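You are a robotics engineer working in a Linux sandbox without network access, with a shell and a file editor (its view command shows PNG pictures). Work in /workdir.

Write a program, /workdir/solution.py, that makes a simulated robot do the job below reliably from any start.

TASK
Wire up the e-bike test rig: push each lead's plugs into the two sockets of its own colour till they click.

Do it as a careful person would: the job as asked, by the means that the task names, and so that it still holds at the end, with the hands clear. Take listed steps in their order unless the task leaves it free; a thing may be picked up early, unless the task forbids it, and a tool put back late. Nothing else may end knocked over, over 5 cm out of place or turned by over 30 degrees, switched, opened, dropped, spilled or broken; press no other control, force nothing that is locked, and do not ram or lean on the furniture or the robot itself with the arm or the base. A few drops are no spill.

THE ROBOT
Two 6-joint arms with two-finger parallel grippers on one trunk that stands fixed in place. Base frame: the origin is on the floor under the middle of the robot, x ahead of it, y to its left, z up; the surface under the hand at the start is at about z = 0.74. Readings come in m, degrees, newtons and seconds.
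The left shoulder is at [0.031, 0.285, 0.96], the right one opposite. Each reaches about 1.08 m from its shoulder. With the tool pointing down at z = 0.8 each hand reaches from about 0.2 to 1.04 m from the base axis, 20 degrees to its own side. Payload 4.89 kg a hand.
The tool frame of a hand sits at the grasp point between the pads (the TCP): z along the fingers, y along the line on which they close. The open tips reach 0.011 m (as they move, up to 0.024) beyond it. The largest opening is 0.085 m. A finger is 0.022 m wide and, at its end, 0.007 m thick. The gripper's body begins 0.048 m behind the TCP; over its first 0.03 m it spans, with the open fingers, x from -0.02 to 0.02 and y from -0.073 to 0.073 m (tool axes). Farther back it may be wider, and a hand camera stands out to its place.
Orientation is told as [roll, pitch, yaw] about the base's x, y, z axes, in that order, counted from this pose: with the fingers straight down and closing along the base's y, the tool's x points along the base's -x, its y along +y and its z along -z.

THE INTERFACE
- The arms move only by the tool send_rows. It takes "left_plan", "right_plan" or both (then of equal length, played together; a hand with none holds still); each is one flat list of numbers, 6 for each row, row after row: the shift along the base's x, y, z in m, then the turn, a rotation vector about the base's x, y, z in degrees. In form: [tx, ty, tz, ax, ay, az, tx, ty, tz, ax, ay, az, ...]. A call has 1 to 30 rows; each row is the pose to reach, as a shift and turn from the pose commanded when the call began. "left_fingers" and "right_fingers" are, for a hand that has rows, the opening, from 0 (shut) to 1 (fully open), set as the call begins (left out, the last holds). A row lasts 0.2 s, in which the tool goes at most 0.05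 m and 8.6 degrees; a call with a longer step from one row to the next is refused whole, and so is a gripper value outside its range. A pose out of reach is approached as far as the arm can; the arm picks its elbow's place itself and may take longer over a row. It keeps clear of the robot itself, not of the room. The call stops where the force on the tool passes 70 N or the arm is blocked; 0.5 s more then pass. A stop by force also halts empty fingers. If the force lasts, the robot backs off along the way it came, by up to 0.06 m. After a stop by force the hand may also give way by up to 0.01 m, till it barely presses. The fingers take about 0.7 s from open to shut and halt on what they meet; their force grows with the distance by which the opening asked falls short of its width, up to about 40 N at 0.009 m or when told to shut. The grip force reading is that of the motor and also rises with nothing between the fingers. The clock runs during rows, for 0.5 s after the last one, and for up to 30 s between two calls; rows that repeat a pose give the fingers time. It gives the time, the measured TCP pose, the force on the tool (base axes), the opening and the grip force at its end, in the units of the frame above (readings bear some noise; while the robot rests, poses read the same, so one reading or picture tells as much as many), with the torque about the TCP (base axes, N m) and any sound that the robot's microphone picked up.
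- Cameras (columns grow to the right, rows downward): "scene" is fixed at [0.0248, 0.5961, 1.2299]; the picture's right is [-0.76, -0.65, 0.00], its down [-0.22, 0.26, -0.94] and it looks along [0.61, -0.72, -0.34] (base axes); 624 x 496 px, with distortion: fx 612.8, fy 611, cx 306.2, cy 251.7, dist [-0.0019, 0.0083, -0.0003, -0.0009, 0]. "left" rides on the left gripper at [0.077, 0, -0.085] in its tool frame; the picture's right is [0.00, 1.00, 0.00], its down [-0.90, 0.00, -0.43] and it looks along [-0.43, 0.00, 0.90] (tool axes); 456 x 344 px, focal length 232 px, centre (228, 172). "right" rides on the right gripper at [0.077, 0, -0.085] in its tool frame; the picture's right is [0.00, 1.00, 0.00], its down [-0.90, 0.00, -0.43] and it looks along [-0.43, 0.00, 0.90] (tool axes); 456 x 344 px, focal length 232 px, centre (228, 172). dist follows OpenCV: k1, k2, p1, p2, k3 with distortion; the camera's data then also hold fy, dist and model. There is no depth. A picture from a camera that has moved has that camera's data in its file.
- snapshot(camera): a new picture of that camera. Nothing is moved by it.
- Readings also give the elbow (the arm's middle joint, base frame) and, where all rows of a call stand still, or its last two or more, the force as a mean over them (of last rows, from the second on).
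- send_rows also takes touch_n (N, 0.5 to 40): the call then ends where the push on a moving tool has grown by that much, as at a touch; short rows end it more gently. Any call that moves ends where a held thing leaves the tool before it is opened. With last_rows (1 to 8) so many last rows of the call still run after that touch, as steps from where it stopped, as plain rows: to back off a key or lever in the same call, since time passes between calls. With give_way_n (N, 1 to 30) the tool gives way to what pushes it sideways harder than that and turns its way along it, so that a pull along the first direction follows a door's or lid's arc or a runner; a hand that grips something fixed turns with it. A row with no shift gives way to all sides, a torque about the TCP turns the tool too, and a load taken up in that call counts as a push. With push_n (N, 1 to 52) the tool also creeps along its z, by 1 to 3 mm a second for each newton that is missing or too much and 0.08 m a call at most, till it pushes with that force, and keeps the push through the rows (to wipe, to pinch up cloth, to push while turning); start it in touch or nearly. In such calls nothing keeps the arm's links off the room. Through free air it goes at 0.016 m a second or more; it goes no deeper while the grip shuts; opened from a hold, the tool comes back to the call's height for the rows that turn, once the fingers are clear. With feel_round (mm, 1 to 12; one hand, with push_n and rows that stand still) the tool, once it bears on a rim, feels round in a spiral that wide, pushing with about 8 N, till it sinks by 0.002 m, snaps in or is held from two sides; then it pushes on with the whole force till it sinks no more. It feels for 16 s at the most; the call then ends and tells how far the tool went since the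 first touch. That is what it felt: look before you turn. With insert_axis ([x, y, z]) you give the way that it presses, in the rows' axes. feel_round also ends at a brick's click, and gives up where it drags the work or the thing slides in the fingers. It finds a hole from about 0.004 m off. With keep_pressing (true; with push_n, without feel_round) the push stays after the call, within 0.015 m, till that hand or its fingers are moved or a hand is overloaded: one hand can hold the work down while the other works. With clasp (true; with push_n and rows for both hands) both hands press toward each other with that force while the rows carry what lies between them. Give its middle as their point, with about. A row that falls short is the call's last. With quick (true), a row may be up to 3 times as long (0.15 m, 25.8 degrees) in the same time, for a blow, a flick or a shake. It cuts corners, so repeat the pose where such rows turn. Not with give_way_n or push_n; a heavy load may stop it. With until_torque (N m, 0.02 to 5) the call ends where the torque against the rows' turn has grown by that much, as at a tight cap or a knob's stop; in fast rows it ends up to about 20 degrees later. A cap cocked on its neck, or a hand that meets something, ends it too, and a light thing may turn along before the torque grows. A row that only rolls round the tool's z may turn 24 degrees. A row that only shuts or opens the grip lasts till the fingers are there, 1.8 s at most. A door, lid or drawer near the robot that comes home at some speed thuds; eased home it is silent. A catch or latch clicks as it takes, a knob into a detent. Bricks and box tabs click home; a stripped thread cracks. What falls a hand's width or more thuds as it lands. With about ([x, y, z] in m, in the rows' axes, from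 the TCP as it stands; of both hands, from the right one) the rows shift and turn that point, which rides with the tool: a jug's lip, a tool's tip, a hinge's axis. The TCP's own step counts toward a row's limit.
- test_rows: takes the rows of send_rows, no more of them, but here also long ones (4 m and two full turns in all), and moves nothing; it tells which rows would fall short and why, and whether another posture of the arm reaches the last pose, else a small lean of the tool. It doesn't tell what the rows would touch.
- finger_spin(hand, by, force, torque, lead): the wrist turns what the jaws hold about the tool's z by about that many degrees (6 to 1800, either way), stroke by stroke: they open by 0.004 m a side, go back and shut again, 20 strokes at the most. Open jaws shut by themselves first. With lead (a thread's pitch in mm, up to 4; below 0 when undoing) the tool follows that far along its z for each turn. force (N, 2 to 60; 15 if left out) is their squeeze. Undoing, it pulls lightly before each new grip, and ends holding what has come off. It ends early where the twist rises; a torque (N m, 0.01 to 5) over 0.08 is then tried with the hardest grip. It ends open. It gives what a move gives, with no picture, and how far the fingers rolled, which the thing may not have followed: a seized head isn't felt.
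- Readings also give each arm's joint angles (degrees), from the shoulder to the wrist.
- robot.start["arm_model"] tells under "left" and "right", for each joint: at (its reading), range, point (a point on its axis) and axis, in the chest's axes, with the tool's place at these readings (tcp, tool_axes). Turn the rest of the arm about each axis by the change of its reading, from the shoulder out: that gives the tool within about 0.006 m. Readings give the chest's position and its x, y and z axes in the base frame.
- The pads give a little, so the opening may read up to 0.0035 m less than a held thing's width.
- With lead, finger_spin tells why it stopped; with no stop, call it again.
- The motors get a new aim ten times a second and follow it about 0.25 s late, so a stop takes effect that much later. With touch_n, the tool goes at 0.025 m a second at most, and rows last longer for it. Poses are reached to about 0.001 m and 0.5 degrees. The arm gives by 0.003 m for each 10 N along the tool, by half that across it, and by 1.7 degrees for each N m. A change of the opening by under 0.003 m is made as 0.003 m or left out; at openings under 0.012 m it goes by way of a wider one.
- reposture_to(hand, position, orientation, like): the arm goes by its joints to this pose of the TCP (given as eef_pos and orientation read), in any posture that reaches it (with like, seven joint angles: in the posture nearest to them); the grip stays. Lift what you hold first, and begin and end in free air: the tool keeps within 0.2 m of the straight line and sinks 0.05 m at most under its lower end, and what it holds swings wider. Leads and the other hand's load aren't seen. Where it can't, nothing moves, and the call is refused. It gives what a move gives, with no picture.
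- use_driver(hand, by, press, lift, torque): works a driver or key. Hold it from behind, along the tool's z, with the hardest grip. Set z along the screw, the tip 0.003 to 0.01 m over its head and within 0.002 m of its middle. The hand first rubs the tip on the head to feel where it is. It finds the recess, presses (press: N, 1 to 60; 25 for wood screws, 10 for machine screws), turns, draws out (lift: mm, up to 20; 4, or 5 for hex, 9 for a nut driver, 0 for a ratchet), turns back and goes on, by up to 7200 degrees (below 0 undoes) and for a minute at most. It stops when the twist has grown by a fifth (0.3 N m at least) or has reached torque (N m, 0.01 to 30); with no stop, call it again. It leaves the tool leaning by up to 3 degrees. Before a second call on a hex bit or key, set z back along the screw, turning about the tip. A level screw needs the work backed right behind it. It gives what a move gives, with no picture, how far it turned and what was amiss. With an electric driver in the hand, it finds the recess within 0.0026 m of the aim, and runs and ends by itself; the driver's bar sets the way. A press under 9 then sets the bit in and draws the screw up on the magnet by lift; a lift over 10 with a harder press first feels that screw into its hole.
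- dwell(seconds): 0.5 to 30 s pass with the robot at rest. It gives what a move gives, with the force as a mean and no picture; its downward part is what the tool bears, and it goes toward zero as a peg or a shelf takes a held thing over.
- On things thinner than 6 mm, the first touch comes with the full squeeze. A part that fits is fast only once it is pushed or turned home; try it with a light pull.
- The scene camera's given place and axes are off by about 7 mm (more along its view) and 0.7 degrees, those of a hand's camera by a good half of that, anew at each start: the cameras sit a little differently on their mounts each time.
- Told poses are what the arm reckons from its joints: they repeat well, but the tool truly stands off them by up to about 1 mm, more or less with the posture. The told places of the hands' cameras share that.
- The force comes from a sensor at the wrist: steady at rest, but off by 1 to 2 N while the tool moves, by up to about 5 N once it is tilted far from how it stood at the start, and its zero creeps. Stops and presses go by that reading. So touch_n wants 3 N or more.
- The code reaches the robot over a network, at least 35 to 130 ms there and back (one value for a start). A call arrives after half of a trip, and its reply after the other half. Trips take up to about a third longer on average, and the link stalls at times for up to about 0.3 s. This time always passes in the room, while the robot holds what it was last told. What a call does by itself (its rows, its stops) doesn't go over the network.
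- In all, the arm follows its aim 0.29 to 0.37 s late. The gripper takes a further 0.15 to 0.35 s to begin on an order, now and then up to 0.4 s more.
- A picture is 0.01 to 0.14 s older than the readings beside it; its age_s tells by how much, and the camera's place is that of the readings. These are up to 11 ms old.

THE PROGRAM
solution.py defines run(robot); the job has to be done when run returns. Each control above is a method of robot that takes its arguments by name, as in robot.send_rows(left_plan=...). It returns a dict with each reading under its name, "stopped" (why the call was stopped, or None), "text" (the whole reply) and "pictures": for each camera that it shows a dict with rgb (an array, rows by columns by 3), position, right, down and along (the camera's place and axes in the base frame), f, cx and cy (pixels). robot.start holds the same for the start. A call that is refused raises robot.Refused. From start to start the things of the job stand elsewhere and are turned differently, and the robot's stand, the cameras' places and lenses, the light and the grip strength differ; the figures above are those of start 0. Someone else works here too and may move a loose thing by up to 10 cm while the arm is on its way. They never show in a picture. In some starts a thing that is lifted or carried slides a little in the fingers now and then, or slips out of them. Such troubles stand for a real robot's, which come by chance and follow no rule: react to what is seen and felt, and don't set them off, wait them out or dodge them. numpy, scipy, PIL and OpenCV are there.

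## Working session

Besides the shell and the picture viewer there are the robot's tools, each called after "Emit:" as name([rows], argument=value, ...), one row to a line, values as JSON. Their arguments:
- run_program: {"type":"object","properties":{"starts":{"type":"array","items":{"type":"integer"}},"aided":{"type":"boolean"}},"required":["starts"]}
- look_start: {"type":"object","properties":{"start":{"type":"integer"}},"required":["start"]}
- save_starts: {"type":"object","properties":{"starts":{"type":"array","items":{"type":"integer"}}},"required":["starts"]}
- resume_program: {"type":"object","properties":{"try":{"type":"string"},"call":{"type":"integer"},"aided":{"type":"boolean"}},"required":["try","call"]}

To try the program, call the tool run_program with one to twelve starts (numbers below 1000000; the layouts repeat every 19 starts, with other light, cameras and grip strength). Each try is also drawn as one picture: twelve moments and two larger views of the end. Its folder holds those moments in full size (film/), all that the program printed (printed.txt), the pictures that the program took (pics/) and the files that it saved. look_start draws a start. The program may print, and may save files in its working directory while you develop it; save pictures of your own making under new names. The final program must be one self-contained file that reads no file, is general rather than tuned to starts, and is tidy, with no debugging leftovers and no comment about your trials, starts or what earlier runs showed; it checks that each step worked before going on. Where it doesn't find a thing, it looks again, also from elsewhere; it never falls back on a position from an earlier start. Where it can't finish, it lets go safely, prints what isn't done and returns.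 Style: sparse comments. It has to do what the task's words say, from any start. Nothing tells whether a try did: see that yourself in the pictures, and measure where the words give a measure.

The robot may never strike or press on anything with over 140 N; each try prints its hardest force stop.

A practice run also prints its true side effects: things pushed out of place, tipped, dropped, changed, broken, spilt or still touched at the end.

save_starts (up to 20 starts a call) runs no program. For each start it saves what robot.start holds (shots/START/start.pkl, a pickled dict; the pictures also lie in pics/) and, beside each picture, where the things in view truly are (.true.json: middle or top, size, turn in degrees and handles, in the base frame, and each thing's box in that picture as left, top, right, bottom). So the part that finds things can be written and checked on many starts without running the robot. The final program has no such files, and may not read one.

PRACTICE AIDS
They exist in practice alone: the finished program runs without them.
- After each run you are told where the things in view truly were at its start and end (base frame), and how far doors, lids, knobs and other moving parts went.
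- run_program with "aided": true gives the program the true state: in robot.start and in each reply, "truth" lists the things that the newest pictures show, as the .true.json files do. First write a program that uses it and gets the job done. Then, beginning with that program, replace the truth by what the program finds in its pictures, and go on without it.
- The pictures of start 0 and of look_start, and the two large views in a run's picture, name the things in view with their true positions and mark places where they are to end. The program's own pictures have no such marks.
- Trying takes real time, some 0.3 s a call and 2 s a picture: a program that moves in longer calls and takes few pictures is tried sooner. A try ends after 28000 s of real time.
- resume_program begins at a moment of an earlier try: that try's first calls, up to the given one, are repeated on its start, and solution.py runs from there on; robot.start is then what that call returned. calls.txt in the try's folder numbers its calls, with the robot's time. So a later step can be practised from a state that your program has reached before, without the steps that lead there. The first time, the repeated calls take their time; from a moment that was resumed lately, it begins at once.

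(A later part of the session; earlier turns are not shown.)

```bash
cd /workdir; cat dev/p_plug.py; cat dev/p_hand.py
```

```text
# A plug's outline: radius at places along its axis, counted from its middle towards the pin.
OUTLINE_T = np.array([-0.0245, -0.013, -0.0105, 0.016])
OUTLINE_R = np.array([0.0032, 0.0049, 0.0063, 0.0061])
PLUG_RADIUS, PLUG_FRONT, PIN_TIP = 0.0063, 0.016, 0.0245

# Log ratios red/green and blue/green of each lead, relative to those of the bench.
TINTS = {"red": (0.88, 0.17), "purple": (0.2, 0.95), "blue": (-0.55, 0.8),
         "green": (-0.9, -0.24), "white": (-0.12, 0.26), "yellow": (0.0, -0.75)}

CELL = 0.0015
MAP_S, MAP_D = np.meshgrid(np.arange(-0.42, 0.45, CELL), np.arange(0.006, 0.28, CELL))
MAP_H = np.arange(0.002, 0.052, 0.004)


def tint_maps(rgb, bench):
    """For each lead colour, how much of each pixel it covers."""
    ratio = np.log((rgb.astype(np.float32) + 12) / (np.asarray(bench, np.float32) + 12))
    light = ratio[..., 1]
    a, b = ratio[..., 0] - light, ratio[..., 2] - light
    maps = {}
    for colour, (ta, tb) in TINTS.items():
        size = ta * ta + tb * tb
        along, across = (a * ta + b * tb) / size, np.abs(a * tb - b * ta) / size
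        aligned = np.clip((0.6 * along + 0.03 / size ** 0.5 - across) / (0.25 * np.abs(along) + 1e-3), 0, 1)
        maps[colour] = np.clip(1.25 * along - 0.1, 0, 1) * aligned
    strength = np.hypot(a, b)
    maps["white"] *= np.clip((light + 0.3) / 0.25, 0, 1) * np.clip((0.6 - strength) / 0.15, 0, 1)
    maps["blue"] *= np.clip(np.maximum((strength - 0.35) / 0.15, -light / 0.15 * (strength > 0.3)), 0, 1)
    halo = cv2.dilate(np.maximum(maps["blue"], maps["purple"]), np.ones((3, 3)))
    maps["white"] *= np.clip(1.5 - 2 * halo, 0, 1)
    return maps


class Look:
    """A hand camera's picture, of use above the fingers' row, with the leads' colours picked out."""

    def __init__(self, view, rig, finger_row):
        self.view = view
        self.limit = np.array([view.rgb.shape[1] - 2, finger_row])
        pixels = view.project(rig.at(*np.meshgrid(np.arange(-0.32, 0.4, 0.004), np.arange(0.02, 0.22, 0.004)), 0))
        bench = sample(view.rgb, pixels)[self.shows(pixels)]
        self.tints = tint_maps(view.rgb, np.median(bench if len(bench) > 50 else view.rgb[0], axis=0))
        self.pixel_size = (view.position[2] - rig.bench) / view.focal[0]
        # Sheen and floor are as pale as the white lead, but wider.
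        width = 2 * int(0.013 / self.pixel_size) + 1
        narrow = cv2.morphologyEx(self.tints["white"], cv2.MORPH_TOPHAT, np.ones((width, width)))
        self.masks = {colour: (narrow if colour == "white" else tint) > 0.4 for colour, tint in self.tints.items()}

    def shows(self, pixels):
        return np.all((pixels > 1) & (pixels < self.limit), axis=-1)

    def others(self, colour):
        masks = [mask for other, mask in self.masks.items() if other != colour]
        return cv2.dilate(np.any(masks, axis=0).astype(np.float32), np.ones((3, 3)))


class Plug:
    def __init__(self, colour, pose, score):
        self.colour, self.pose, self.score = colour, np.array(pose, float), score
        self.centre, self.heading, self.pitch = self.pose[:3], self.pose[3], self.pose[4]


def plug_axes(poses):
    heading, pitch = poses[..., 3], poses[..., 4]
    return np.stack([np.cos(heading) * np.cos(pitch), np.sin(heading) * np.cos(pitch), np.sin(pitch)], -1)


def outline(poses, eye, grow):
    """Points on the silhouettes of plugs (x, y, z, heading, pitch) as seen from eye, grown outward."""
    centre, axis = poses[:, None, :3], plug_axes(poses)[:, None]
    sight = centre - eye
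    side = np.cross(axis, sight)
    side /= np.linalg.norm(side, axis=-1, keepdims=True)
    rim = np.cross(axis, side)
    rim *= -np.sign((rim * sight).sum(-1, keepdims=True) * (axis * sight).sum(-1, keepdims=True))
    t = np.arange(-0.023, 0.015, 0.002)[:, None]
    radius = np.interp(t, OUTLINE_T, OUTLINE_R) + grow
    arc = np.radians(np.linspace(35, 145, 10))[:, None]
    front = (PLUG_FRONT + grow) * axis + (OUTLINE_R[-1] + 0.5 * grow) * (np.cos(arc) * side + np.sin(arc) * rim)
    return centre + np.concatenate([t * axis + radius * side, t * axis - radius * side, front], axis=1)


def outline_steps(look, colour, poses, margin):
    inner, outer = (look.view.project(outline(poses, look.view.position, g)) for g in (-margin, margin))
    shown = look.shows(outer)
    return (sample(look.tints[colour], inner) - sample(look.tints[colour], outer)) * shown, inner, shown


def likeness(looks, colour, pose):
    """How well a plug at this pose shows in the looks, leaving out what other leads hide."""
    found = expected = 0.0
    for look in looks:
        steps, inner, shown = outline_steps(look, colour, pose[None], 0.002)
        found += steps.mean()
        expected += np.maximum(shown * (1 - sample(look.others(colour), inner)), steps).mean()
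    return float(found / max(expected, 0.5 * min(len(looks), 2)))


def climb(score, start, steps, rounds):
    """Pattern search for the highest score, on ever finer grids."""
    best = np.array(start, float)
    moves = np.array(list(itertools.product(*[(-1, 0, 1) if step else (0,) for step in steps]))) * steps
    for level in range(rounds):
        for _ in range(6):
            trials = best + moves * 0.5 ** level
            choice = trials[score(trials, level).argmax()]
            if np.allclose(choice, best, atol=1e-7, rtol=0):
                break
            best = choice
    return best


def fit_plug(looks, plug, bench):
    """The plug's pose that best fits its outline in the looks."""
    looks = [look for look in looks if look.shows(look.view.project(plug.centre))]
    if not looks:
        return Plug(plug.colour, plug.pose, 0.0)

    def score(poses, level):
        margin = 0.0025 if level < 2 else 0.0013
        fit = sum(outline_steps(look, plug.colour, poses, margin)[0].mean(-1) for look in looks) / len(looks)
        return fit - 4.0 * np.abs(poses[:, 2] - bench - PLUG_RADIUS) - 0.2 * np.abs(poses[:, 4])

    stereo = len(looks) > 1
    pose = climb(score, plug.pose, np.array([0.002, 0.002, 0.002 * stereo, 0.08, 0.08 * stereo]), 4)
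    return Plug(plug.colour, pose, likeness(looks, plug.colour, pose))


def plug_template(angle):
    y, x = np.mgrid[-22:23, -22:23] * CELL
    t, side = x * np.cos(angle) + y * np.sin(angle), np.abs(y * np.cos(angle) - x * np.sin(angle))
    radius = np.interp(t, OUTLINE_T, OUTLINE_R)
    inside = (t > -0.030) & (t < PLUG_FRONT - 0.001) & (side < radius - 0.001)
    flanks = (t > -0.026) & (t < PLUG_FRONT + 0.003) & (side > radius + 0.002) & (side < radius + 0.006)
    ahead = (t > PIN_TIP - 0.002) & (t < 0.031) & (side < 0.007)
    return (inside / inside.sum() - 0.7 * flanks / flanks.sum() - 0.4 * ahead / ahead.sum()).astype(np.float32)


ANGLES = np.radians(np.arange(0, 360, 10))
TEMPLATES = [plug_template(angle) for angle in ANGLES]


def find_plugs(looks, rig, colour, wanted):
    """Up to so many loose plugs of one colour, on the bench or propped up over it."""
    found = []
    for height in (PLUG_RADIUS, 0.014, 0.022):
        total = count = 0
        for look in looks:
            pixels = look.view.project(rig.at(MAP_S, MAP_D, height))
            tint = sample(look.tints[colour], pixels)
            weight = look.shows(pixels) * np.maximum(1 - 0.9 * sample(look.others(colour), pixels), tint)
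            total, count = total + tint * weight, count + weight
        image = (total / np.maximum(count, 0.5)).astype(np.float32)
        scores = np.array([cv2.filter2D(image, -1, template, borderType=cv2.BORDER_CONSTANT) for template in TEMPLATES])
        best = scores.max(0)
        for _ in range(wanted + 2):
            cell = np.unravel_index(best.argmax(), best.shape)
            if best[cell] < 0.35:
                break
            best[np.hypot(MAP_S - MAP_S[cell], MAP_D - MAP_D[cell]) < 0.012] = 0
            centre = rig.at(MAP_S[cell], MAP_D[cell], height)
            heading = rig.yaw + ANGLES[scores[(slice(None),) + cell].argmax()]
            found += [fit_plug(looks, Plug(colour, np.r_[centre + shift * unit(turn), turn, 0], 0), rig.bench)
                      for turn, shift in ((heading, 0), (heading + np.pi, -0.006))]
        plugs = []
        for plug in sorted(found, key=lambda plug: -plug.score):
            loose = rig.local(plug.centre)[2] < 0.032
            if plug.score > 0.5 and loose and not any(same_plug(other, plug) for other in plugs):
                plugs.append(plug)
        if len(plugs) >= wanted and plugs[wanted - 1].score > 0.7:
            break
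    return plugs[:wanted]


def same_plug(a, b):
    offset = b.centre - a.centre
    return abs(offset @ unit(a.heading)) < 0.035 and abs(offset @ unit(a.heading + np.pi / 2)) < 0.009


def carve(looks, rig):
    """For each colour, the points in space where its lead runs: those that all looks agree on."""
    grid = rig.at(MAP_S, MAP_D, MAP_H[:, None, None])
    pixels = [look.view.project(grid) for look in looks]
    possible = (MAP_D > 0.02) | (MAP_H < 0.012)[:, None, None]
    for look, at in zip(looks, pixels):
        possible &= (sample(look.others(None), at) > 0.3) | ~look.shows(at)
    index = np.nonzero(possible)
    pixels = [at[index] for at in pixels]
    shown = np.array([look.shows(at) for look, at in zip(looks, pixels)])
    cloud = {}
    for colour in COLOURS:
        depths = []
        for look, at in zip(looks, pixels):
            mask = look.masks[colour]
            inside = ndimage.distance_transform_edt(mask) - ndimage.distance_transform_edt(~mask)
            depths.append(ndimage.map_coordinates(inside, at.T[::-1], order=1, cval=-9))
        depths = np.array(depths)
        hits = ((depths > -0.5) & shown).sum(0)
        agreed = (hits >= 2) & (2 * hits >= shown.sum(0)) | (hits == 1) & (shown.sum(0) == 1) & (index[0] == 0)
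        core = np.full(grid.shape[:3], -9.0)
        core[index] = np.where(agreed, (np.maximum(depths, -1.5) * shown).sum(0) / np.maximum(shown.sum(0), 1), -9)
        cloud[colour] = grid[(core > 0.2) & (core >= ndimage.maximum_filter1d(core, 5, axis=0))]
    return cloud


TOOL_DOWN = np.diag([-1.0, 1.0, -1.0])
CAMERA_ON_TOOL = np.array([0.077, 0.0, -0.085])
FULL_OPENING = 0.085
TIP, HALF_FINGER = 0.0238, 0.011
SHOULDER = np.array([0.06, 0.42, 0.96])
LONGEST_STRETCH = 0.811


def tool_axes(heading, lean, roll=0.0):
    """Fingers down, leaning towards the heading (degrees), the camera behind them; rolled about the heading."""
    return Rotation.from_euler("yxz", [-np.radians(lean), np.radians(roll), heading]).as_matrix() @ TOOL_DOWN


def stretch(position, axes):
    """How far the left arm's wrist must be from its shoulder for this pose of the tool."""
    wrist = position - 0.242 * axes[:, 2] - SHOULDER
    bearing = np.arctan2(wrist[1], wrist[0]) + np.arcsin(min(0.134 / np.hypot(*wrist[:2]), 1))
    link = np.cross(axes[:, 2], unit(bearing + np.pi / 2))
    wrist = wrist - 0.1 * link / np.linalg.norm(link)
    return np.hypot(wrist @ unit(bearing), wrist[2])


def hand_corners(opening):
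    """The outermost points of fingers, links, body and camera, in the tool's axes."""
    half = opening / 2
    corners = [(x * sign, y, z) for sign in (1, -1) for x, y, z in (
        (0.011, half + 0.007, TIP), (0.011, half + 0.013, 0.016), (0.015, half + 0.027, -0.02),
        (0.015, max(0.064, half + 0.035), -0.06), (0.027, 0.027, -0.1), (0.027, 0.027, -0.2),
        (0.038, 0, -0.1), (0.038, 0, -0.2), (0, 0.038, -0.1), (0, 0.038, -0.2))]
    corners += [(-0.054, 0.015, -0.085), (-0.054, 0.015, -0.125), (0.085, 0.015, -0.083), (0.099, 0.015, -0.106)]
    return np.array([(x, y * sign, z) for x, y, z in corners for sign in (1, -1)])


def rig_clearance(rig, position, axes, opening):
    """How far the hand keeps in front of the rig's plinth, face and handlebar."""
    s, d, h = rig.local(position + hand_corners(opening) @ axes.T).T
    front = np.select([h < 0.015, h < 0.085], [0.007, 0.001], -0.014)
    return np.max([d - front, np.abs(s) - 0.37, h - 0.24], axis=0).min()


def between(start, goal, step):
    (position, axes), (goal_position, goal_axes) = start, goal
    turn = Rotation.from_matrix(goal_axes @ axes.T).as_rotvec()
    count = int(max(np.linalg.norm(goal_position - position) / step, np.linalg.norm(turn) / 0.13)) + 1
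    return [(position + (goal_position - position) * share, Rotation.from_rotvec(turn * share).as_matrix() @ axes)
            for share in np.arange(1, count + 1) / count]


class Hand:
    """One arm: what it last read, and the pose that it was last told to take (aim)."""

    def __init__(self, robot, side):
        self.robot, self.side = robot, side
        self.read(robot.start)
        self.aim, self.aim_axes = self.position, self.axes

    def read(self, reply):
        self.reply = reply  #dbg
        angles = reply[self.side + "_orientation"]
        self.axes = Rotation.from_euler("xyz", angles, degrees=True).as_matrix() @ TOOL_DOWN
        self.position = np.array(reply[self.side + "_eef_pos"])
        self.force = np.array(reply[self.side + "_ft_force"])
        self.width = reply[self.side + "_grip_width"]
        self.heard = str(reply.get("heard") or "")
        self.halted = bool(reply.get("stopped")) or "out of reach" in reply.get("text", "")
        note_reply(reply)  #dbg

    def move(self, *poses, step=0.04, opening=None, rest=0, **options):
        """Go through poses (position, axes or None); False if the arm was stopped or fell short."""
        path = [(self.aim, self.aim_axes)]
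        for position, axes in poses:
            path += between(path[-1], (position, path[-1][1] if axes is None else axes), step)
        path = path[1:] + path[-1:] * rest
        if opening is not None:
            options[self.side + "_fingers"] = float(opening / FULL_OPENING)
        while path:
            part, path = path[:30], path[30:]
            plan = [np.r_[p - self.aim, Rotation.from_matrix(r @ self.aim_axes.T).as_rotvec(degrees=True)]
                    for p, r in part]
            self.read(self.robot.send_rows(**{self.side + "_plan": np.ravel(plan).tolist()}, **options))
            if self.halted:
                self.aim, self.aim_axes = self.position, self.axes
                return False
            self.aim, self.aim_axes = part[-1]
        return True

    def shift(self, by, **options):
        return self.move((self.aim + by, None), **options)

    def settle(self, position, axes, tolerance):
        """In free air, trim the aim till the measured pose is the one wanted."""
        for _ in range(3):
            turn = Rotation.from_matrix(axes @ self.axes.T).magnitude()
            if np.linalg.norm(position - self.position) < tolerance and turn < 0.012:
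                break
            self.aim, self.aim_axes = self.position, self.axes
            self.move((position, axes), rest=1)

    def picture(self, camera=None):
        camera = camera or self.side
        return self.robot.snapshot(camera=camera)["pictures"][camera]
```

```bash
cd /workdir; cat dev/p_plan.py; cat dev/e5.py; cat dev/logmont.py dev/mont.py
```

```text
ENTRY_HEIGHT = 0.054


class Scene:
    """The leads as one survey shows them; seated maps the places of filled sockets to their colours."""

    def __init__(self, looks, rig, seated):
        self.looks, self.rig = looks, rig
        self.seated = {s: colour for s, colour in seated.items() if not self.shows_empty(s, colour)}
        self.cloud = carve(looks, rig)
        self.vacant = {colour: [s for s in SOCKETS[colour] if s not in self.seated] for colour in COLOURS}
        self.plugs = {colour: find_plugs(looks, rig, colour, len(places))
                      for colour, places in self.vacant.items() if places}
        d, angle = np.meshgrid(np.arange(0.002, 0.042, 0.003), np.arange(8) * np.pi / 4)
        radius = np.interp(PLUG_FRONT - d, OUTLINE_T, OUTLINE_R)
        self.rigid = np.array([rig.at(s + radius * np.cos(angle), d, SOCKET_HEIGHT + radius * np.sin(angle))
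                               for s in self.seated]).reshape(-1, 3)

    def shows_empty(self, s, colour):
        """Whether some look sees clean through where a plug in this socket would be."""
        for look in self.looks:
            pixels = look.view.project(self.rig.at(s, np.arange(0.018, 0.034, 0.002), SOCKET_HEIGHT))[None]
            covered = np.maximum(sample(look.tints[colour], pixels), sample(look.others(colour), pixels))
            if look.shows(pixels).all() and covered.mean() < 0.15:
                return True
        return False

    def trace(self, plug):
        """Points down the plug's cable, 6 mm apart, each with the heading that leads back to the plug."""
        points = self.cloud[plug.colour]
        at, way, path, gaps = plug.centre + OUTLINE_T[0] * plug_axes(plug.pose), -unit(plug.heading), [], 0
        while len(path) < 14 and gaps < 4:
            ahead = at + 0.006 * way
            offset = points - ahead
            near = ((np.abs(offset @ way) < 0.004) & (np.abs(offset @ np.cross(UP, way)) < 0.006)
                    & (np.abs(offset[:, 2]) < 0.009))
            gaps = 0 if near.any() else gaps + 1
            if near.any():
                middle = offset[near].mean(0)
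                ahead = ahead + middle - (middle @ way) * way
                way = (0.009 * way + ahead - at) * (1, 1, 0)
                way /= np.linalg.norm(way)
            at = ahead
            path.append((at, np.arctan2(-way[1], -way[0]), gaps == 0))
        return [(point, heading) for point, heading, seen in path if seen]

    def around(self, plug, cable):
        """All points of the leads but those of this plug and of the given stretch of its cable."""
        own = self.cloud[plug.colour]
        offset = own - plug.centre
        apart = ((np.abs(offset @ unit(plug.heading)) > 0.031) | (offset[:, 2] > 0.017)
                 | (np.abs(offset @ unit(plug.heading + np.pi / 2)) > 0.012))
        for point, _ in cable:
            apart &= np.linalg.norm((own - point) * (1, 1, 0.7), axis=1) > 0.009
        return np.concatenate([own[apart]] + [self.cloud[other] for other in COLOURS if other != plug.colour])


class Grip:
    """A way to take a plug or cable at a point: entry is how far aside the shut fingers go down, if they must."""

    def __init__(self, bench, point, heading, lean, opening, aside, top):
        self.point, self.heading, self.lean, self.opening, self.aside, self.top = point, heading, lean, opening, aside, top
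        self.axes = tool_axes(heading, lean)
        self.entry, self.cost = None, 0.0
        front, heel = self.axes @ (-HALF_FINGER, 0, TIP), self.axes @ (HALF_FINGER, 0, TIP)
        self.position = point + 0.011 * unit(heading) - front + aside * self.axes[:, 1]
        self.position[2] = max(bench + 0.0006, point[2] - 0.0075) - heel[2]

    def raised(self, by, aside=0.0):
        return self.position + self.axes[:, 2] * by / self.axes[2, 2] + aside * self.axes[:, 1]


def finger_room(points, opening):
    """How far points (tool axes) lie outside the fingers' outer faces; large where they pass before or behind."""
    x, y, z = points.T
    width = np.interp(z, [-0.065, -0.021, -0.014, 0.014, 0.018], [0.055, 0.027, 0.013, 0.013, 0.007])
    abreast = (np.abs(x) < np.where(z > -0.012, 0.013, 0.017)) & (z < TIP + 0.002)
    return np.where(abreast, np.abs(y) - opening / 2 - width, 1.0)


def rate_grip(scene, grip, points):
    """Fill in the grip's entry and cost: below 1 it is clean, from 10 on it would catch another cable."""
    rig = scene.rig
    rigid = (scene.rigid - grip.position) @ grip.axes
    if (max(stretch(grip.position, grip.axes), stretch(grip.raised(ENTRY_HEIGHT), grip.axes)) > LONGEST_STRETCH
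            or rig_clearance(rig, grip.position, grip.axes, grip.opening) < 0.001
            or finger_room(rigid, grip.opening).min(initial=1) < 0.002):
        return np.inf
    local = (points - grip.position) @ grip.axes
    high = points[:, 2] > grip.top + 0.007
    room = finger_room(local[~high], grip.opening).min(initial=1)
    cost = 150 * np.clip(0.004 - room, 0, 0.004) + (10 - 500 * room if room < -0.001 else 0)
    floating = local[high & (np.abs(local[:, 0]) < 0.014)]
    if np.abs(floating[:, 1]).min(initial=1) > grip.opening / 2 + 0.012:
        return cost
    # Shut fingers go down beside the hanging cables and then shoulder them out of the way.
    lever = np.clip(rig.local(floating @ grip.axes.T + grip.position)[:, 1] - 0.035, 0.005, 0.04)
    best = np.inf
    for entry in np.arange(-0.04, 0.041, 0.004):
        side = floating[:, 1] - entry
        pushed = np.maximum(grip.opening / 2 + 0.013 - np.sign(side) * floating[:, 1], 0)
        price = 1 + 15 * abs(entry) + 1.5 * (pushed / lever).max() + 200 * max(0.015 - np.abs(side).min(), 0)
        if (price < best and np.abs(side).min() > 0.009
                and finger_room(rigid - (0, entry, -0.012), 0).min(initial=1) > 0.002
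                and rig_clearance(rig, grip.raised(0.012, entry), grip.axes, 0) > 0.001
                and stretch(grip.raised(ENTRY_HEIGHT, entry), grip.axes) < LONGEST_STRETCH):
            best, grip.entry = price, entry
    return cost + min(best, 20)


def best_grip(scene, point, heading, radius, points):
    if abs(wrap(heading - scene.rig.inward)) > np.radians(100):
        return None
    points = points[np.linalg.norm((points - point)[:, :2], axis=1) < 0.08]
    grips = []
    for lean, slack, aside in itertools.product((15, 25, 35), (0.012, 0.0065), (0, 0.0015, -0.0015)):
        if aside and slack > 0.01:
            continue
        grip = Grip(scene.rig.bench, point, heading, lean, 2 * radius + slack, aside, point[2] + radius)
        grip.cost = rate_grip(scene, grip, points) + (lean - 15) / 50 + 15 * (0.012 - slack) + 100 * abs(aside)
        grips.append(grip)
    best = min(grips, key=lambda grip: grip.cost)
    return best if np.isfinite(best.cost) else None


def body_grip(scene, plug):
    return best_grip(scene, plug.centre, plug.heading, PLUG_RADIUS, scene.around(plug, scene.trace(plug)[:4]))


def plan_shift(scene, plug, shun):
    """For a plug that can't be taken where it lies: a grip on it or on its cable, and where to draw that to."""
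    rig, cable = scene.rig, scene.trace(plug)
    points = scene.around(plug, cable)
    holds = [(plug.centre, plug.heading, PLUG_RADIUS)] + [(point, heading, 0.0023) for point, heading in cable[2:]]
    grips = []
    for point, heading, radius in holds:
        for facing in (heading, heading + np.pi):
            base = np.r_[point[:2], rig.bench + radius] if point[2] < rig.bench + 0.011 else point
            grip = best_grip(scene, base, facing, radius, points)
            if grip:
                grip.radius = radius
                grip.cost += 30 * np.linalg.norm(point - plug.centre) + shun(point)
                grips.append(grip)
    if not grips:
        return None
    grip = min(grips, key=lambda grip: grip.cost)
    place = free_place(scene, plug, grip.position, grip.heading, grip.lean, points, grip.radius < PLUG_RADIUS)
    return place and (grip, *place)


def free_place(scene, plug, tool, heading, lean, points, trailing):
    """Where to move the tool (position, axes) that holds this plug, so that the plug lies clear for a grip."""
    rig, best = scene.rig, (np.inf, None)
    fixed = np.concatenate([points, scene.rigid, [(9, 9, 9)]])
    everything = cKDTree(fixed[:, :2])
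    hanging = cKDTree(fixed[fixed[:, 2] > rig.bench + 0.015, :2])
    anchors = [s for s in SOCKETS[plug.colour] if s in scene.seated]
    turns = np.radians([0] if trailing and abs(wrap(plug.heading - rig.inward)) < 1 else [0, 30, -30, 60, -60, 90, -90])
    for turn, ds, dd in itertools.product(turns, np.arange(-0.09, 0.091, 0.01), np.arange(-0.09, 0.111, 0.01)):
        move = np.array([ds, dd, 0]) @ rig.axes
        centre = tool + move + Rotation.from_rotvec(turn * UP).apply(plug.centre - tool)
        s, d, _ = rig.local(centre)
        skew = abs(wrap(plug.heading + turn - rig.inward))
        if not (-0.30 < s < 0.36 and 0.055 < d < 0.17) or any(np.hypot(s - a, d - 0.04) > 0.22 for a in anchors):
            continue
        body = centre + np.outer([-0.02, -0.005, 0.01], unit(plug.heading + turn))
        way = tool + np.outer(np.linspace(0.3, 1, 6), move)
        forward = np.linalg.norm(move) + move @ unit(plug.heading)
        cost = (300 * max(0.032 - everything.query(body[:, :2])[0].min(), 0) + 15 * np.linalg.norm(move)
                + 60 * np.maximum(0.014 - hanging.query(way[:, :2])[0], 0).sum() + 0.5 * abs(turn)
                + 4 * max(skew - 0.6, 0) + 15 * forward * trailing)
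        if cost < best[0] and abs(wrap(heading + turn - rig.inward)) < np.radians(100):
            axes = tool_axes(heading + turn, lean)
            if (stretch(centre + 0.02 * UP, tool_axes(plug.heading + turn, 15)) < LONGEST_STRETCH - 0.012
                    and stretch(tool + move, axes) < LONGEST_STRETCH
                    and rig_clearance(rig, tool + move, axes, 0.03) > 0.004):
                best = (cost, (tool + move, axes))
    return best[1]


def cover(colour, s, d):
    """How badly this lead, once plugged in at both ends, stands in the way of taking a plug at (s, d)."""
    first, second = SOCKETS[colour]
    share = np.linspace(0, 1, 41)
    arc_s = first + (second - first) * (share - 0.11 * np.sin(2 * np.pi * share))
    arc_d = 0.04 + 0.095 * np.sin(np.pi * share) ** 0.9
    nearness = np.clip((0.034 - np.hypot(arc_s - s, arc_d - d - 0.01)) / 0.014, 0, 1)
    return (nearness * np.interp(arc_d, [0.04, 0.07, 0.1, 0.13], [4, 1.5, 1.5, 3])).max()


def openings(scene, colour):
    """The ways to begin a lead: (plug, socket, where that plug lies, where the other will come to lie)."""
    rig, (low, high) = scene.rig, sorted(SOCKETS[colour])
    plugs = scene.plugs[colour]
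    places = [rig.local(plug.centre)[:2] for plug in plugs]
    if len(plugs) < 2:
        return [(plug, s, at, at) for plug, at in zip(plugs, places) for s in scene.vacant[colour]]
    across = unit(np.angle(sum(np.exp(1j * plug.heading) for plug in plugs)) + np.pi / 2)
    order = (0, 1) if (plugs[1].centre - plugs[0].centre) @ across > 0 else (1, 0)
    ways = []
    for (a, b), s, side in ((order, low, 1), (order[::-1], high, -1)):
        spread = np.clip(side * (places[b][0] - s) + 0.2 * (places[a][1] - 0.04), 0.045, 0.15)
        depth = max(places[b][1] - (0.85 - 3 * spread) * (places[a][1] - PLUG_FRONT), 0.033)
        ways.append((plugs[a], s, places[a], (s + side * spread, depth)))
    return ways


def rank_openings(scene):
    """The next plug and socket of each way to go on, with the trouble that it makes for the plugs still to come."""
    leads = [colour for colour in scene.plugs if scene.plugs[colour]]
    ways = {colour: openings(scene, colour) for colour in leads}
    trouble = {(colour, k, other): cover(other, *first) + cover(other, *second)
               for colour in leads for k, (_, _, first, second) in enumerate(ways[colour])
               for other in COLOURS if other != colour}

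    def price(colour, k, before):
        _, s, first, _ = ways[colour][k]
        return 5 * abs(first[0] - s) + sum(trouble[colour, k, other] for other in before)

    done = [colour for colour in COLOURS if len(scene.vacant[colour]) < 2]
    ranked = []
    for colour in leads:
        rest = [other for other in leads if other != colour and other not in done]
        later = min(sum(min(price(lead, k, {colour, *done, *order[:i]}) for k in range(len(ways[lead])))
                        for i, lead in enumerate(order)) for order in itertools.permutations(rest))
        begun = -50 * (colour in done)
        ranked += [(begun + later + price(colour, k, set(done) - {colour}), way[0], way[1])
                   for k, way in enumerate(ways[colour])]
    return ranked
import pickle
LEAN=15
def truth_in_tool(hand,colour):
    out=[]
    for t in hand.reply.get('truth') or []:
        if t['name']==colour+' plug':
            l=hand.axes.T@(np.array(t['centre'])-hand.position)
            if np.linalg.norm(l)<0.04: out.append(((l*1e3).round(1).tolist(),t['tilt']))
    return out
def run(robot):
    np.set_printoptions(suppress=True,precision=4)
    hand=Hand(robot,'left'); other=Hand(robot,'right'); log=[]
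    other.move((np.array([0.42,-0.60,1.20]),None))
    sc,rig=search_rig(View(robot.start['pictures']['scene']))
    mount=np.zeros(6)
    def camgo(s,d,h,lean,turn=0,**k):
        R=tool_axes(rig.inward+np.radians(turn),lean); hand.move((rig.at(s,d,h)-R@CAMERA_ON_TOOL,R),rest=1,**k); return hand.picture()
    def look(tag,pic=None):
        pic=pic or hand.picture(); v=View(pic,mount)
        log.append(dict(tag=tag,pic=pic,p=hand.position,R=hand.axes,w=hand.width,truth=hand.reply.get('truth')))
        return Look(v,rig,v.project(hand.position+hand.axes@[0.011,0,0.024])[1]-1)
    pics=[camgo(0,0.30,0.34,20)]
    sc,rig=search_rig(View(pics[0]))
    pics+=[camgo(*a) for a in [(-0.22,0.19,0.12,45),(-0.10,0.16,0.12,45,35),(0,0.15,0.17,20),(0.10,0.16,0.12,45,-35),(0.22,0.19,0.12,45)]]
    rig,mount,places=calibrate(pics,rig)
    last={}
    for c in COLOURS: last[c]=0.25-0.1*COLOURS.index(c)
    try:
      for colour in ['purple','blue','white','green','red','yellow']:
        free=list(SOCKETS[colour])
        for k in range(2):
          for attempt in range(2):
            L=look(f'top {colour}{k}',camgo(np.clip(last[colour],-0.2,0.2),0.2,0.28,0))
            plugs=[p for p in find_plugs(L,colour) if p.score>0.5][:2-k]
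            if not plugs: print('none',colour); continue
            plugs.sort(key=lambda p:rig.local(p.centre)[0])
            ss=[rig.local(p.centre)[0] for p in plugs]; last[colour]=np.mean(ss)
            s=min(free,key=lambda s:abs(s-np.mean(ss)))
            plug=plugs[-1] if s==max(free) else plugs[0]
            R=tool_axes(plug.heading,LEAN)
            hand.move((plug.centre-R[:,2]*0.02+0.045*UP,R),opening=0.028,rest=1)
            H=look(f'hover {colour}{k}')
            p2=fit_plug([L,H],plug,True); p1=fit_plug([H],plug)
            R=tool_axes(p2.heading,LEAN); tcp=p2.centre-0.001*unit(p2.heading)-R[:,2]*0.020; tcp[2]=rig.bench+0.026
            ok=hand.move((tcp,R),step=0.005,touch_n=5)
            hand.move(opening=0,rest=3)
            held=hand.axes.T@(p2.centre-hand.position); held[1]=0
            print(colour,k,'rig',rig.local(p2.centre),round(np.degrees(wrap(p2.heading-rig.inward))),'pitch',round(np.degrees(p2.pitch)),'sc',round(p2.score,2),round(p1.score,2),'down',ok,'w',hand.width,'held',(held*1e3).round(1),truth_in_tool(hand,colour))
            look(f'grip {colour}{k}')
            if hand.width<0.009: 
                hand.move((hand.aim+0.08*UP,None),opening=0.028); continue
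            R=tool_axes(rig.inward,LEAN); pre=rig.at(s,PIN_TIP+0.005,SOCKET_HEIGHT)-R@held
            ok=hand.move((hand.aim+0.055*UP,None),(pre+0.022*UP+0.008*rig.axes[1],R),(pre,R),step=0.02,rest=1)
            if not ok: print('   carry',hand.stopped); hand.move((hand.aim+0.08*UP,None),opening=0.028); continue
            hand.settle(pre,R); look(f'pre {colour}{k}'); f0=hand.force
            out=f'   pre {truth_in_tool(hand,colour)} f0 {f0}'
            snap=False
            for push in (0.017,0.003,0.003,0.003,0.003):
                hand.move((hand.aim-push*rig.axes[1],None),step=0.003,rest=1)
                out+=f" | {rig.local(hand.position+hand.axes@held)[1]*1e3:.1f} {(hand.force-f0)@rig.axes[1]:.0f}N {hand.heard}"
                if 'snap' in hand.heard: snap=True; break
            print(out)
            hand.aim=hand.position
            if not snap: hand.move((hand.aim+0.03*rig.axes[1],None))
            else: hand.move((hand.aim+0.002*rig.axes[1],None))
            hand.move(opening=0.022,rest=2)
            hand.move((hand.aim+0.05*UP+0.012*rig.axes[1],None))
            if snap: free.remove(s); break
      look('end',camgo(0,0.25,0.36,5,opening=0.085))
    finally:
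      pickle.dump(dict(log=log,rig=(rig.origin,rig.yaw),mount=mount),open('log.pkl','wb'))
import sys,pickle,re
from PIL import Image, ImageDraw
out,cols,sc=sys.argv[1],int(sys.argv[2]),float(sys.argv[3]); ims=[]
for a in sys.argv[4:]:
    run,pat=a.split(':')
    for i,e in enumerate(pickle.load(open(f'/workdir/runs/{run}/log.pkl','rb'))['log']):
        if 'pic' in e and re.search(pat,f"#{i}# {e['tag']}"):
            im=Image.fromarray(e['pic']['rgb']); im=im.resize((int(im.width*sc),int(im.height*sc)),Image.LANCZOS)
            ImageDraw.Draw(im).text((3,im.height-12),f"{run} #{i} {e['tag']}",fill=(255,255,0)); ims.append(im)
w=max(i.width for i in ims); h=max(i.height for i in ims)
W=Image.new('RGB',(w*cols,h*((len(ims)+cols-1)//cols)))
for k,im in enumerate(ims): W.paste(im,(w*(k%cols),h*(k//cols)))
W.save('/workdir/view/'+out+'.png'); print(len(ims))
import sys
from PIL import Image, ImageDraw
out=sys.argv[1]; cols=int(sys.argv[2]); sc=float(sys.argv[3]); fs=sys.argv[4:]
ims=[Image.open(f).convert('RGB') for f in fs]
ims=[im.resize((int(im.width*sc),int(im.height*sc)),Image.LANCZOS) for im in ims]
w=max(i.width for i in ims); h=max(i.height for i in ims)
W=Image.new('RGB',(w*cols,h*((len(ims)+cols-1)//cols)))
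for k,(im,f) in enumerate(zip(ims,fs)):
    ImageDraw.Draw(im).text((3,3),f.split('/')[-1],fill=(255,255,0)); W.paste(im,(w*(k%cols),h*(k//cols)))
W.save(out)
```

```bash
cd /workdir; ls runs shots/0 shots/0/pics runs/007_start0 runs/007_start0/film; cat dev/e6.py; python dev/logmont.py a 3 1.3 '007_start0:top (purple0|white0|red0)|end' '007_start1:top purple0|end'; nproc; free -g
```

```text
runs:
002_start1
003_start0
004_start0
005_start0
005_start12
005_start16
005_start4
005_start6
005_start9
006_start0
007_start0
007_start1
007_start2
007_start3
008_start0

runs/007_start0:
calls.txt
film
film.png
log.pkl
pics
printed.txt
solution.py

runs/007_start0/film:
00_0s.png
01_14s.png
02_31s.png
03_45s.png
04_58s.png
05_76s.png
06_86s.png
07_105s.png
08_120s.png
09_135s.png
10_163s.png
11_179s.png

shots/0:
pics
start.pkl

shots/0/pics:
000_left.json
000_left.png
000_left.true.json
000_right.json
000_right.png
000_right.true.json
000_scene.json
000_scene.png
000_scene.true.json
import pickle
def run(robot):
    np.set_printoptions(suppress=True,precision=4)
    hand=Hand(robot,'left'); other=Hand(robot,'right'); log=[]
    other.move((np.array([0.42,-0.60,1.20]),None))
    for hd,op in ((-50,0.013),(-50,0.022),(-140,0.013)):
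        hand.move((np.array([0.38,0.18,1.02]),tool_axes(np.radians(hd),0)),opening=op,rest=3)
        log.append(dict(pic=robot.snapshot(camera='scene')['pictures']['scene'],p=hand.position,R=hand.axes))
    pickle.dump(log,open('g.pkl','wb'))
    R=tool_axes(np.radians(-90),15)
    for goal in ([0.92,-0.083,0.8],[0.7,0,0.8],[0.2,0.05,0.8]):
        r=robot.test_rows(left_plan=np.r_[np.array(goal)-hand.aim,Rotation.from_matrix(R@hand.aim_axes.T).as_rotvec(degrees=True)].tolist())
        print({k:v for k,v in r.items() if k not in('truth',)})
    hand.move((np.array([0.8,0.05,0.85]),R))
    hand.move((np.array([0.92,-0.04,0.82]),R)); print(hand.stopped,hand.position,hand.reply['left_joint angles'],[l for l in hand.reply['text'].split('\n') if not l.startswith(('left_','right_','chest','time'))],list(hand.reply)[-6:])
    hand.move((np.array([0.8,0.05,0.85]),R),rest=2); print(hand.position)
8
2
               total        used        free      shared  buff/cache   available
Mem:               3           0           3           0           0           3
Swap:              0           0           0
```

View /workdir/start0/pics/000_scene.png

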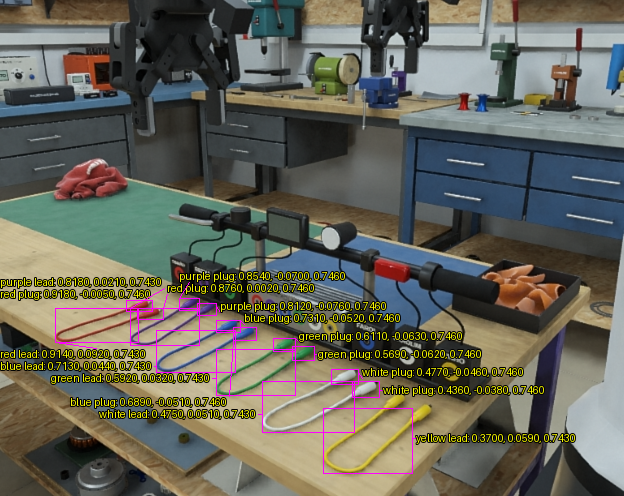

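View /workdir/view/a.png

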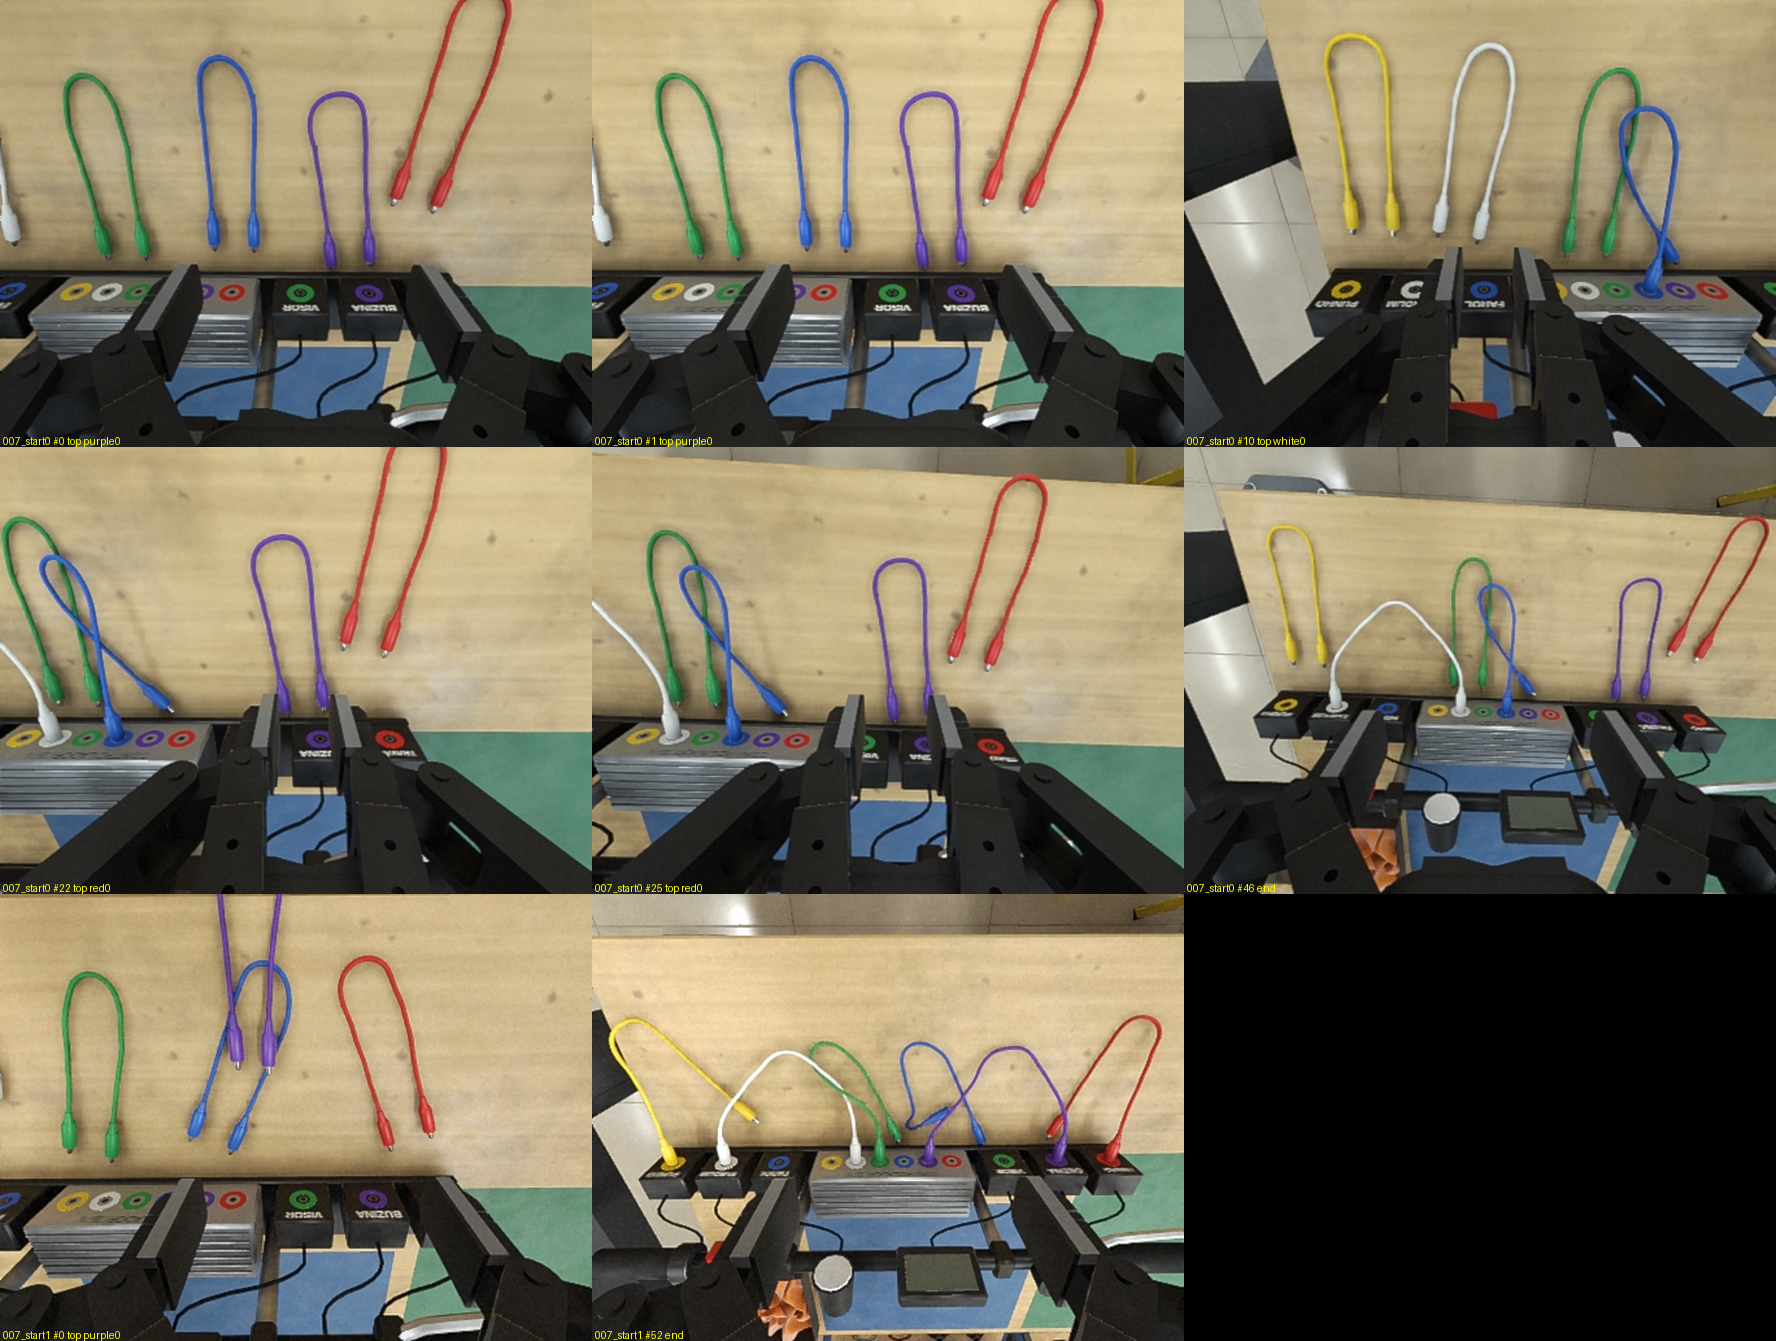

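```bash
cd /workdir; python - <<'E'
import pickle,re
from PIL import Image, ImageDraw
ims=[]
for run in ('007_start0','007_start1'):
    for i,e in enumerate(pickle.load(open(f'runs/{run}/log.pkl','rb'))['log']):
        if re.search('grip|pre',e['tag']) and e['w']>0.011 and len(ims)<18:
            im=Image.fromarray(e['pic']['rgb']).crop((178,90,278,270)).resize((300,540),Image.LANCZOS)
            ImageDraw.Draw(im).text((3,3),f"{run[-1]} #{i} {e['tag']}",fill=(255,0,0)); ims.append(im)
W=Image.new('RGB',(300*6,540*2))
for k,im in enumerate(ims[:12]): W.paste(im,(300*(k%6),540*(k//6)))
W.save('view/a.png')
E
```

```text
(no output)
```

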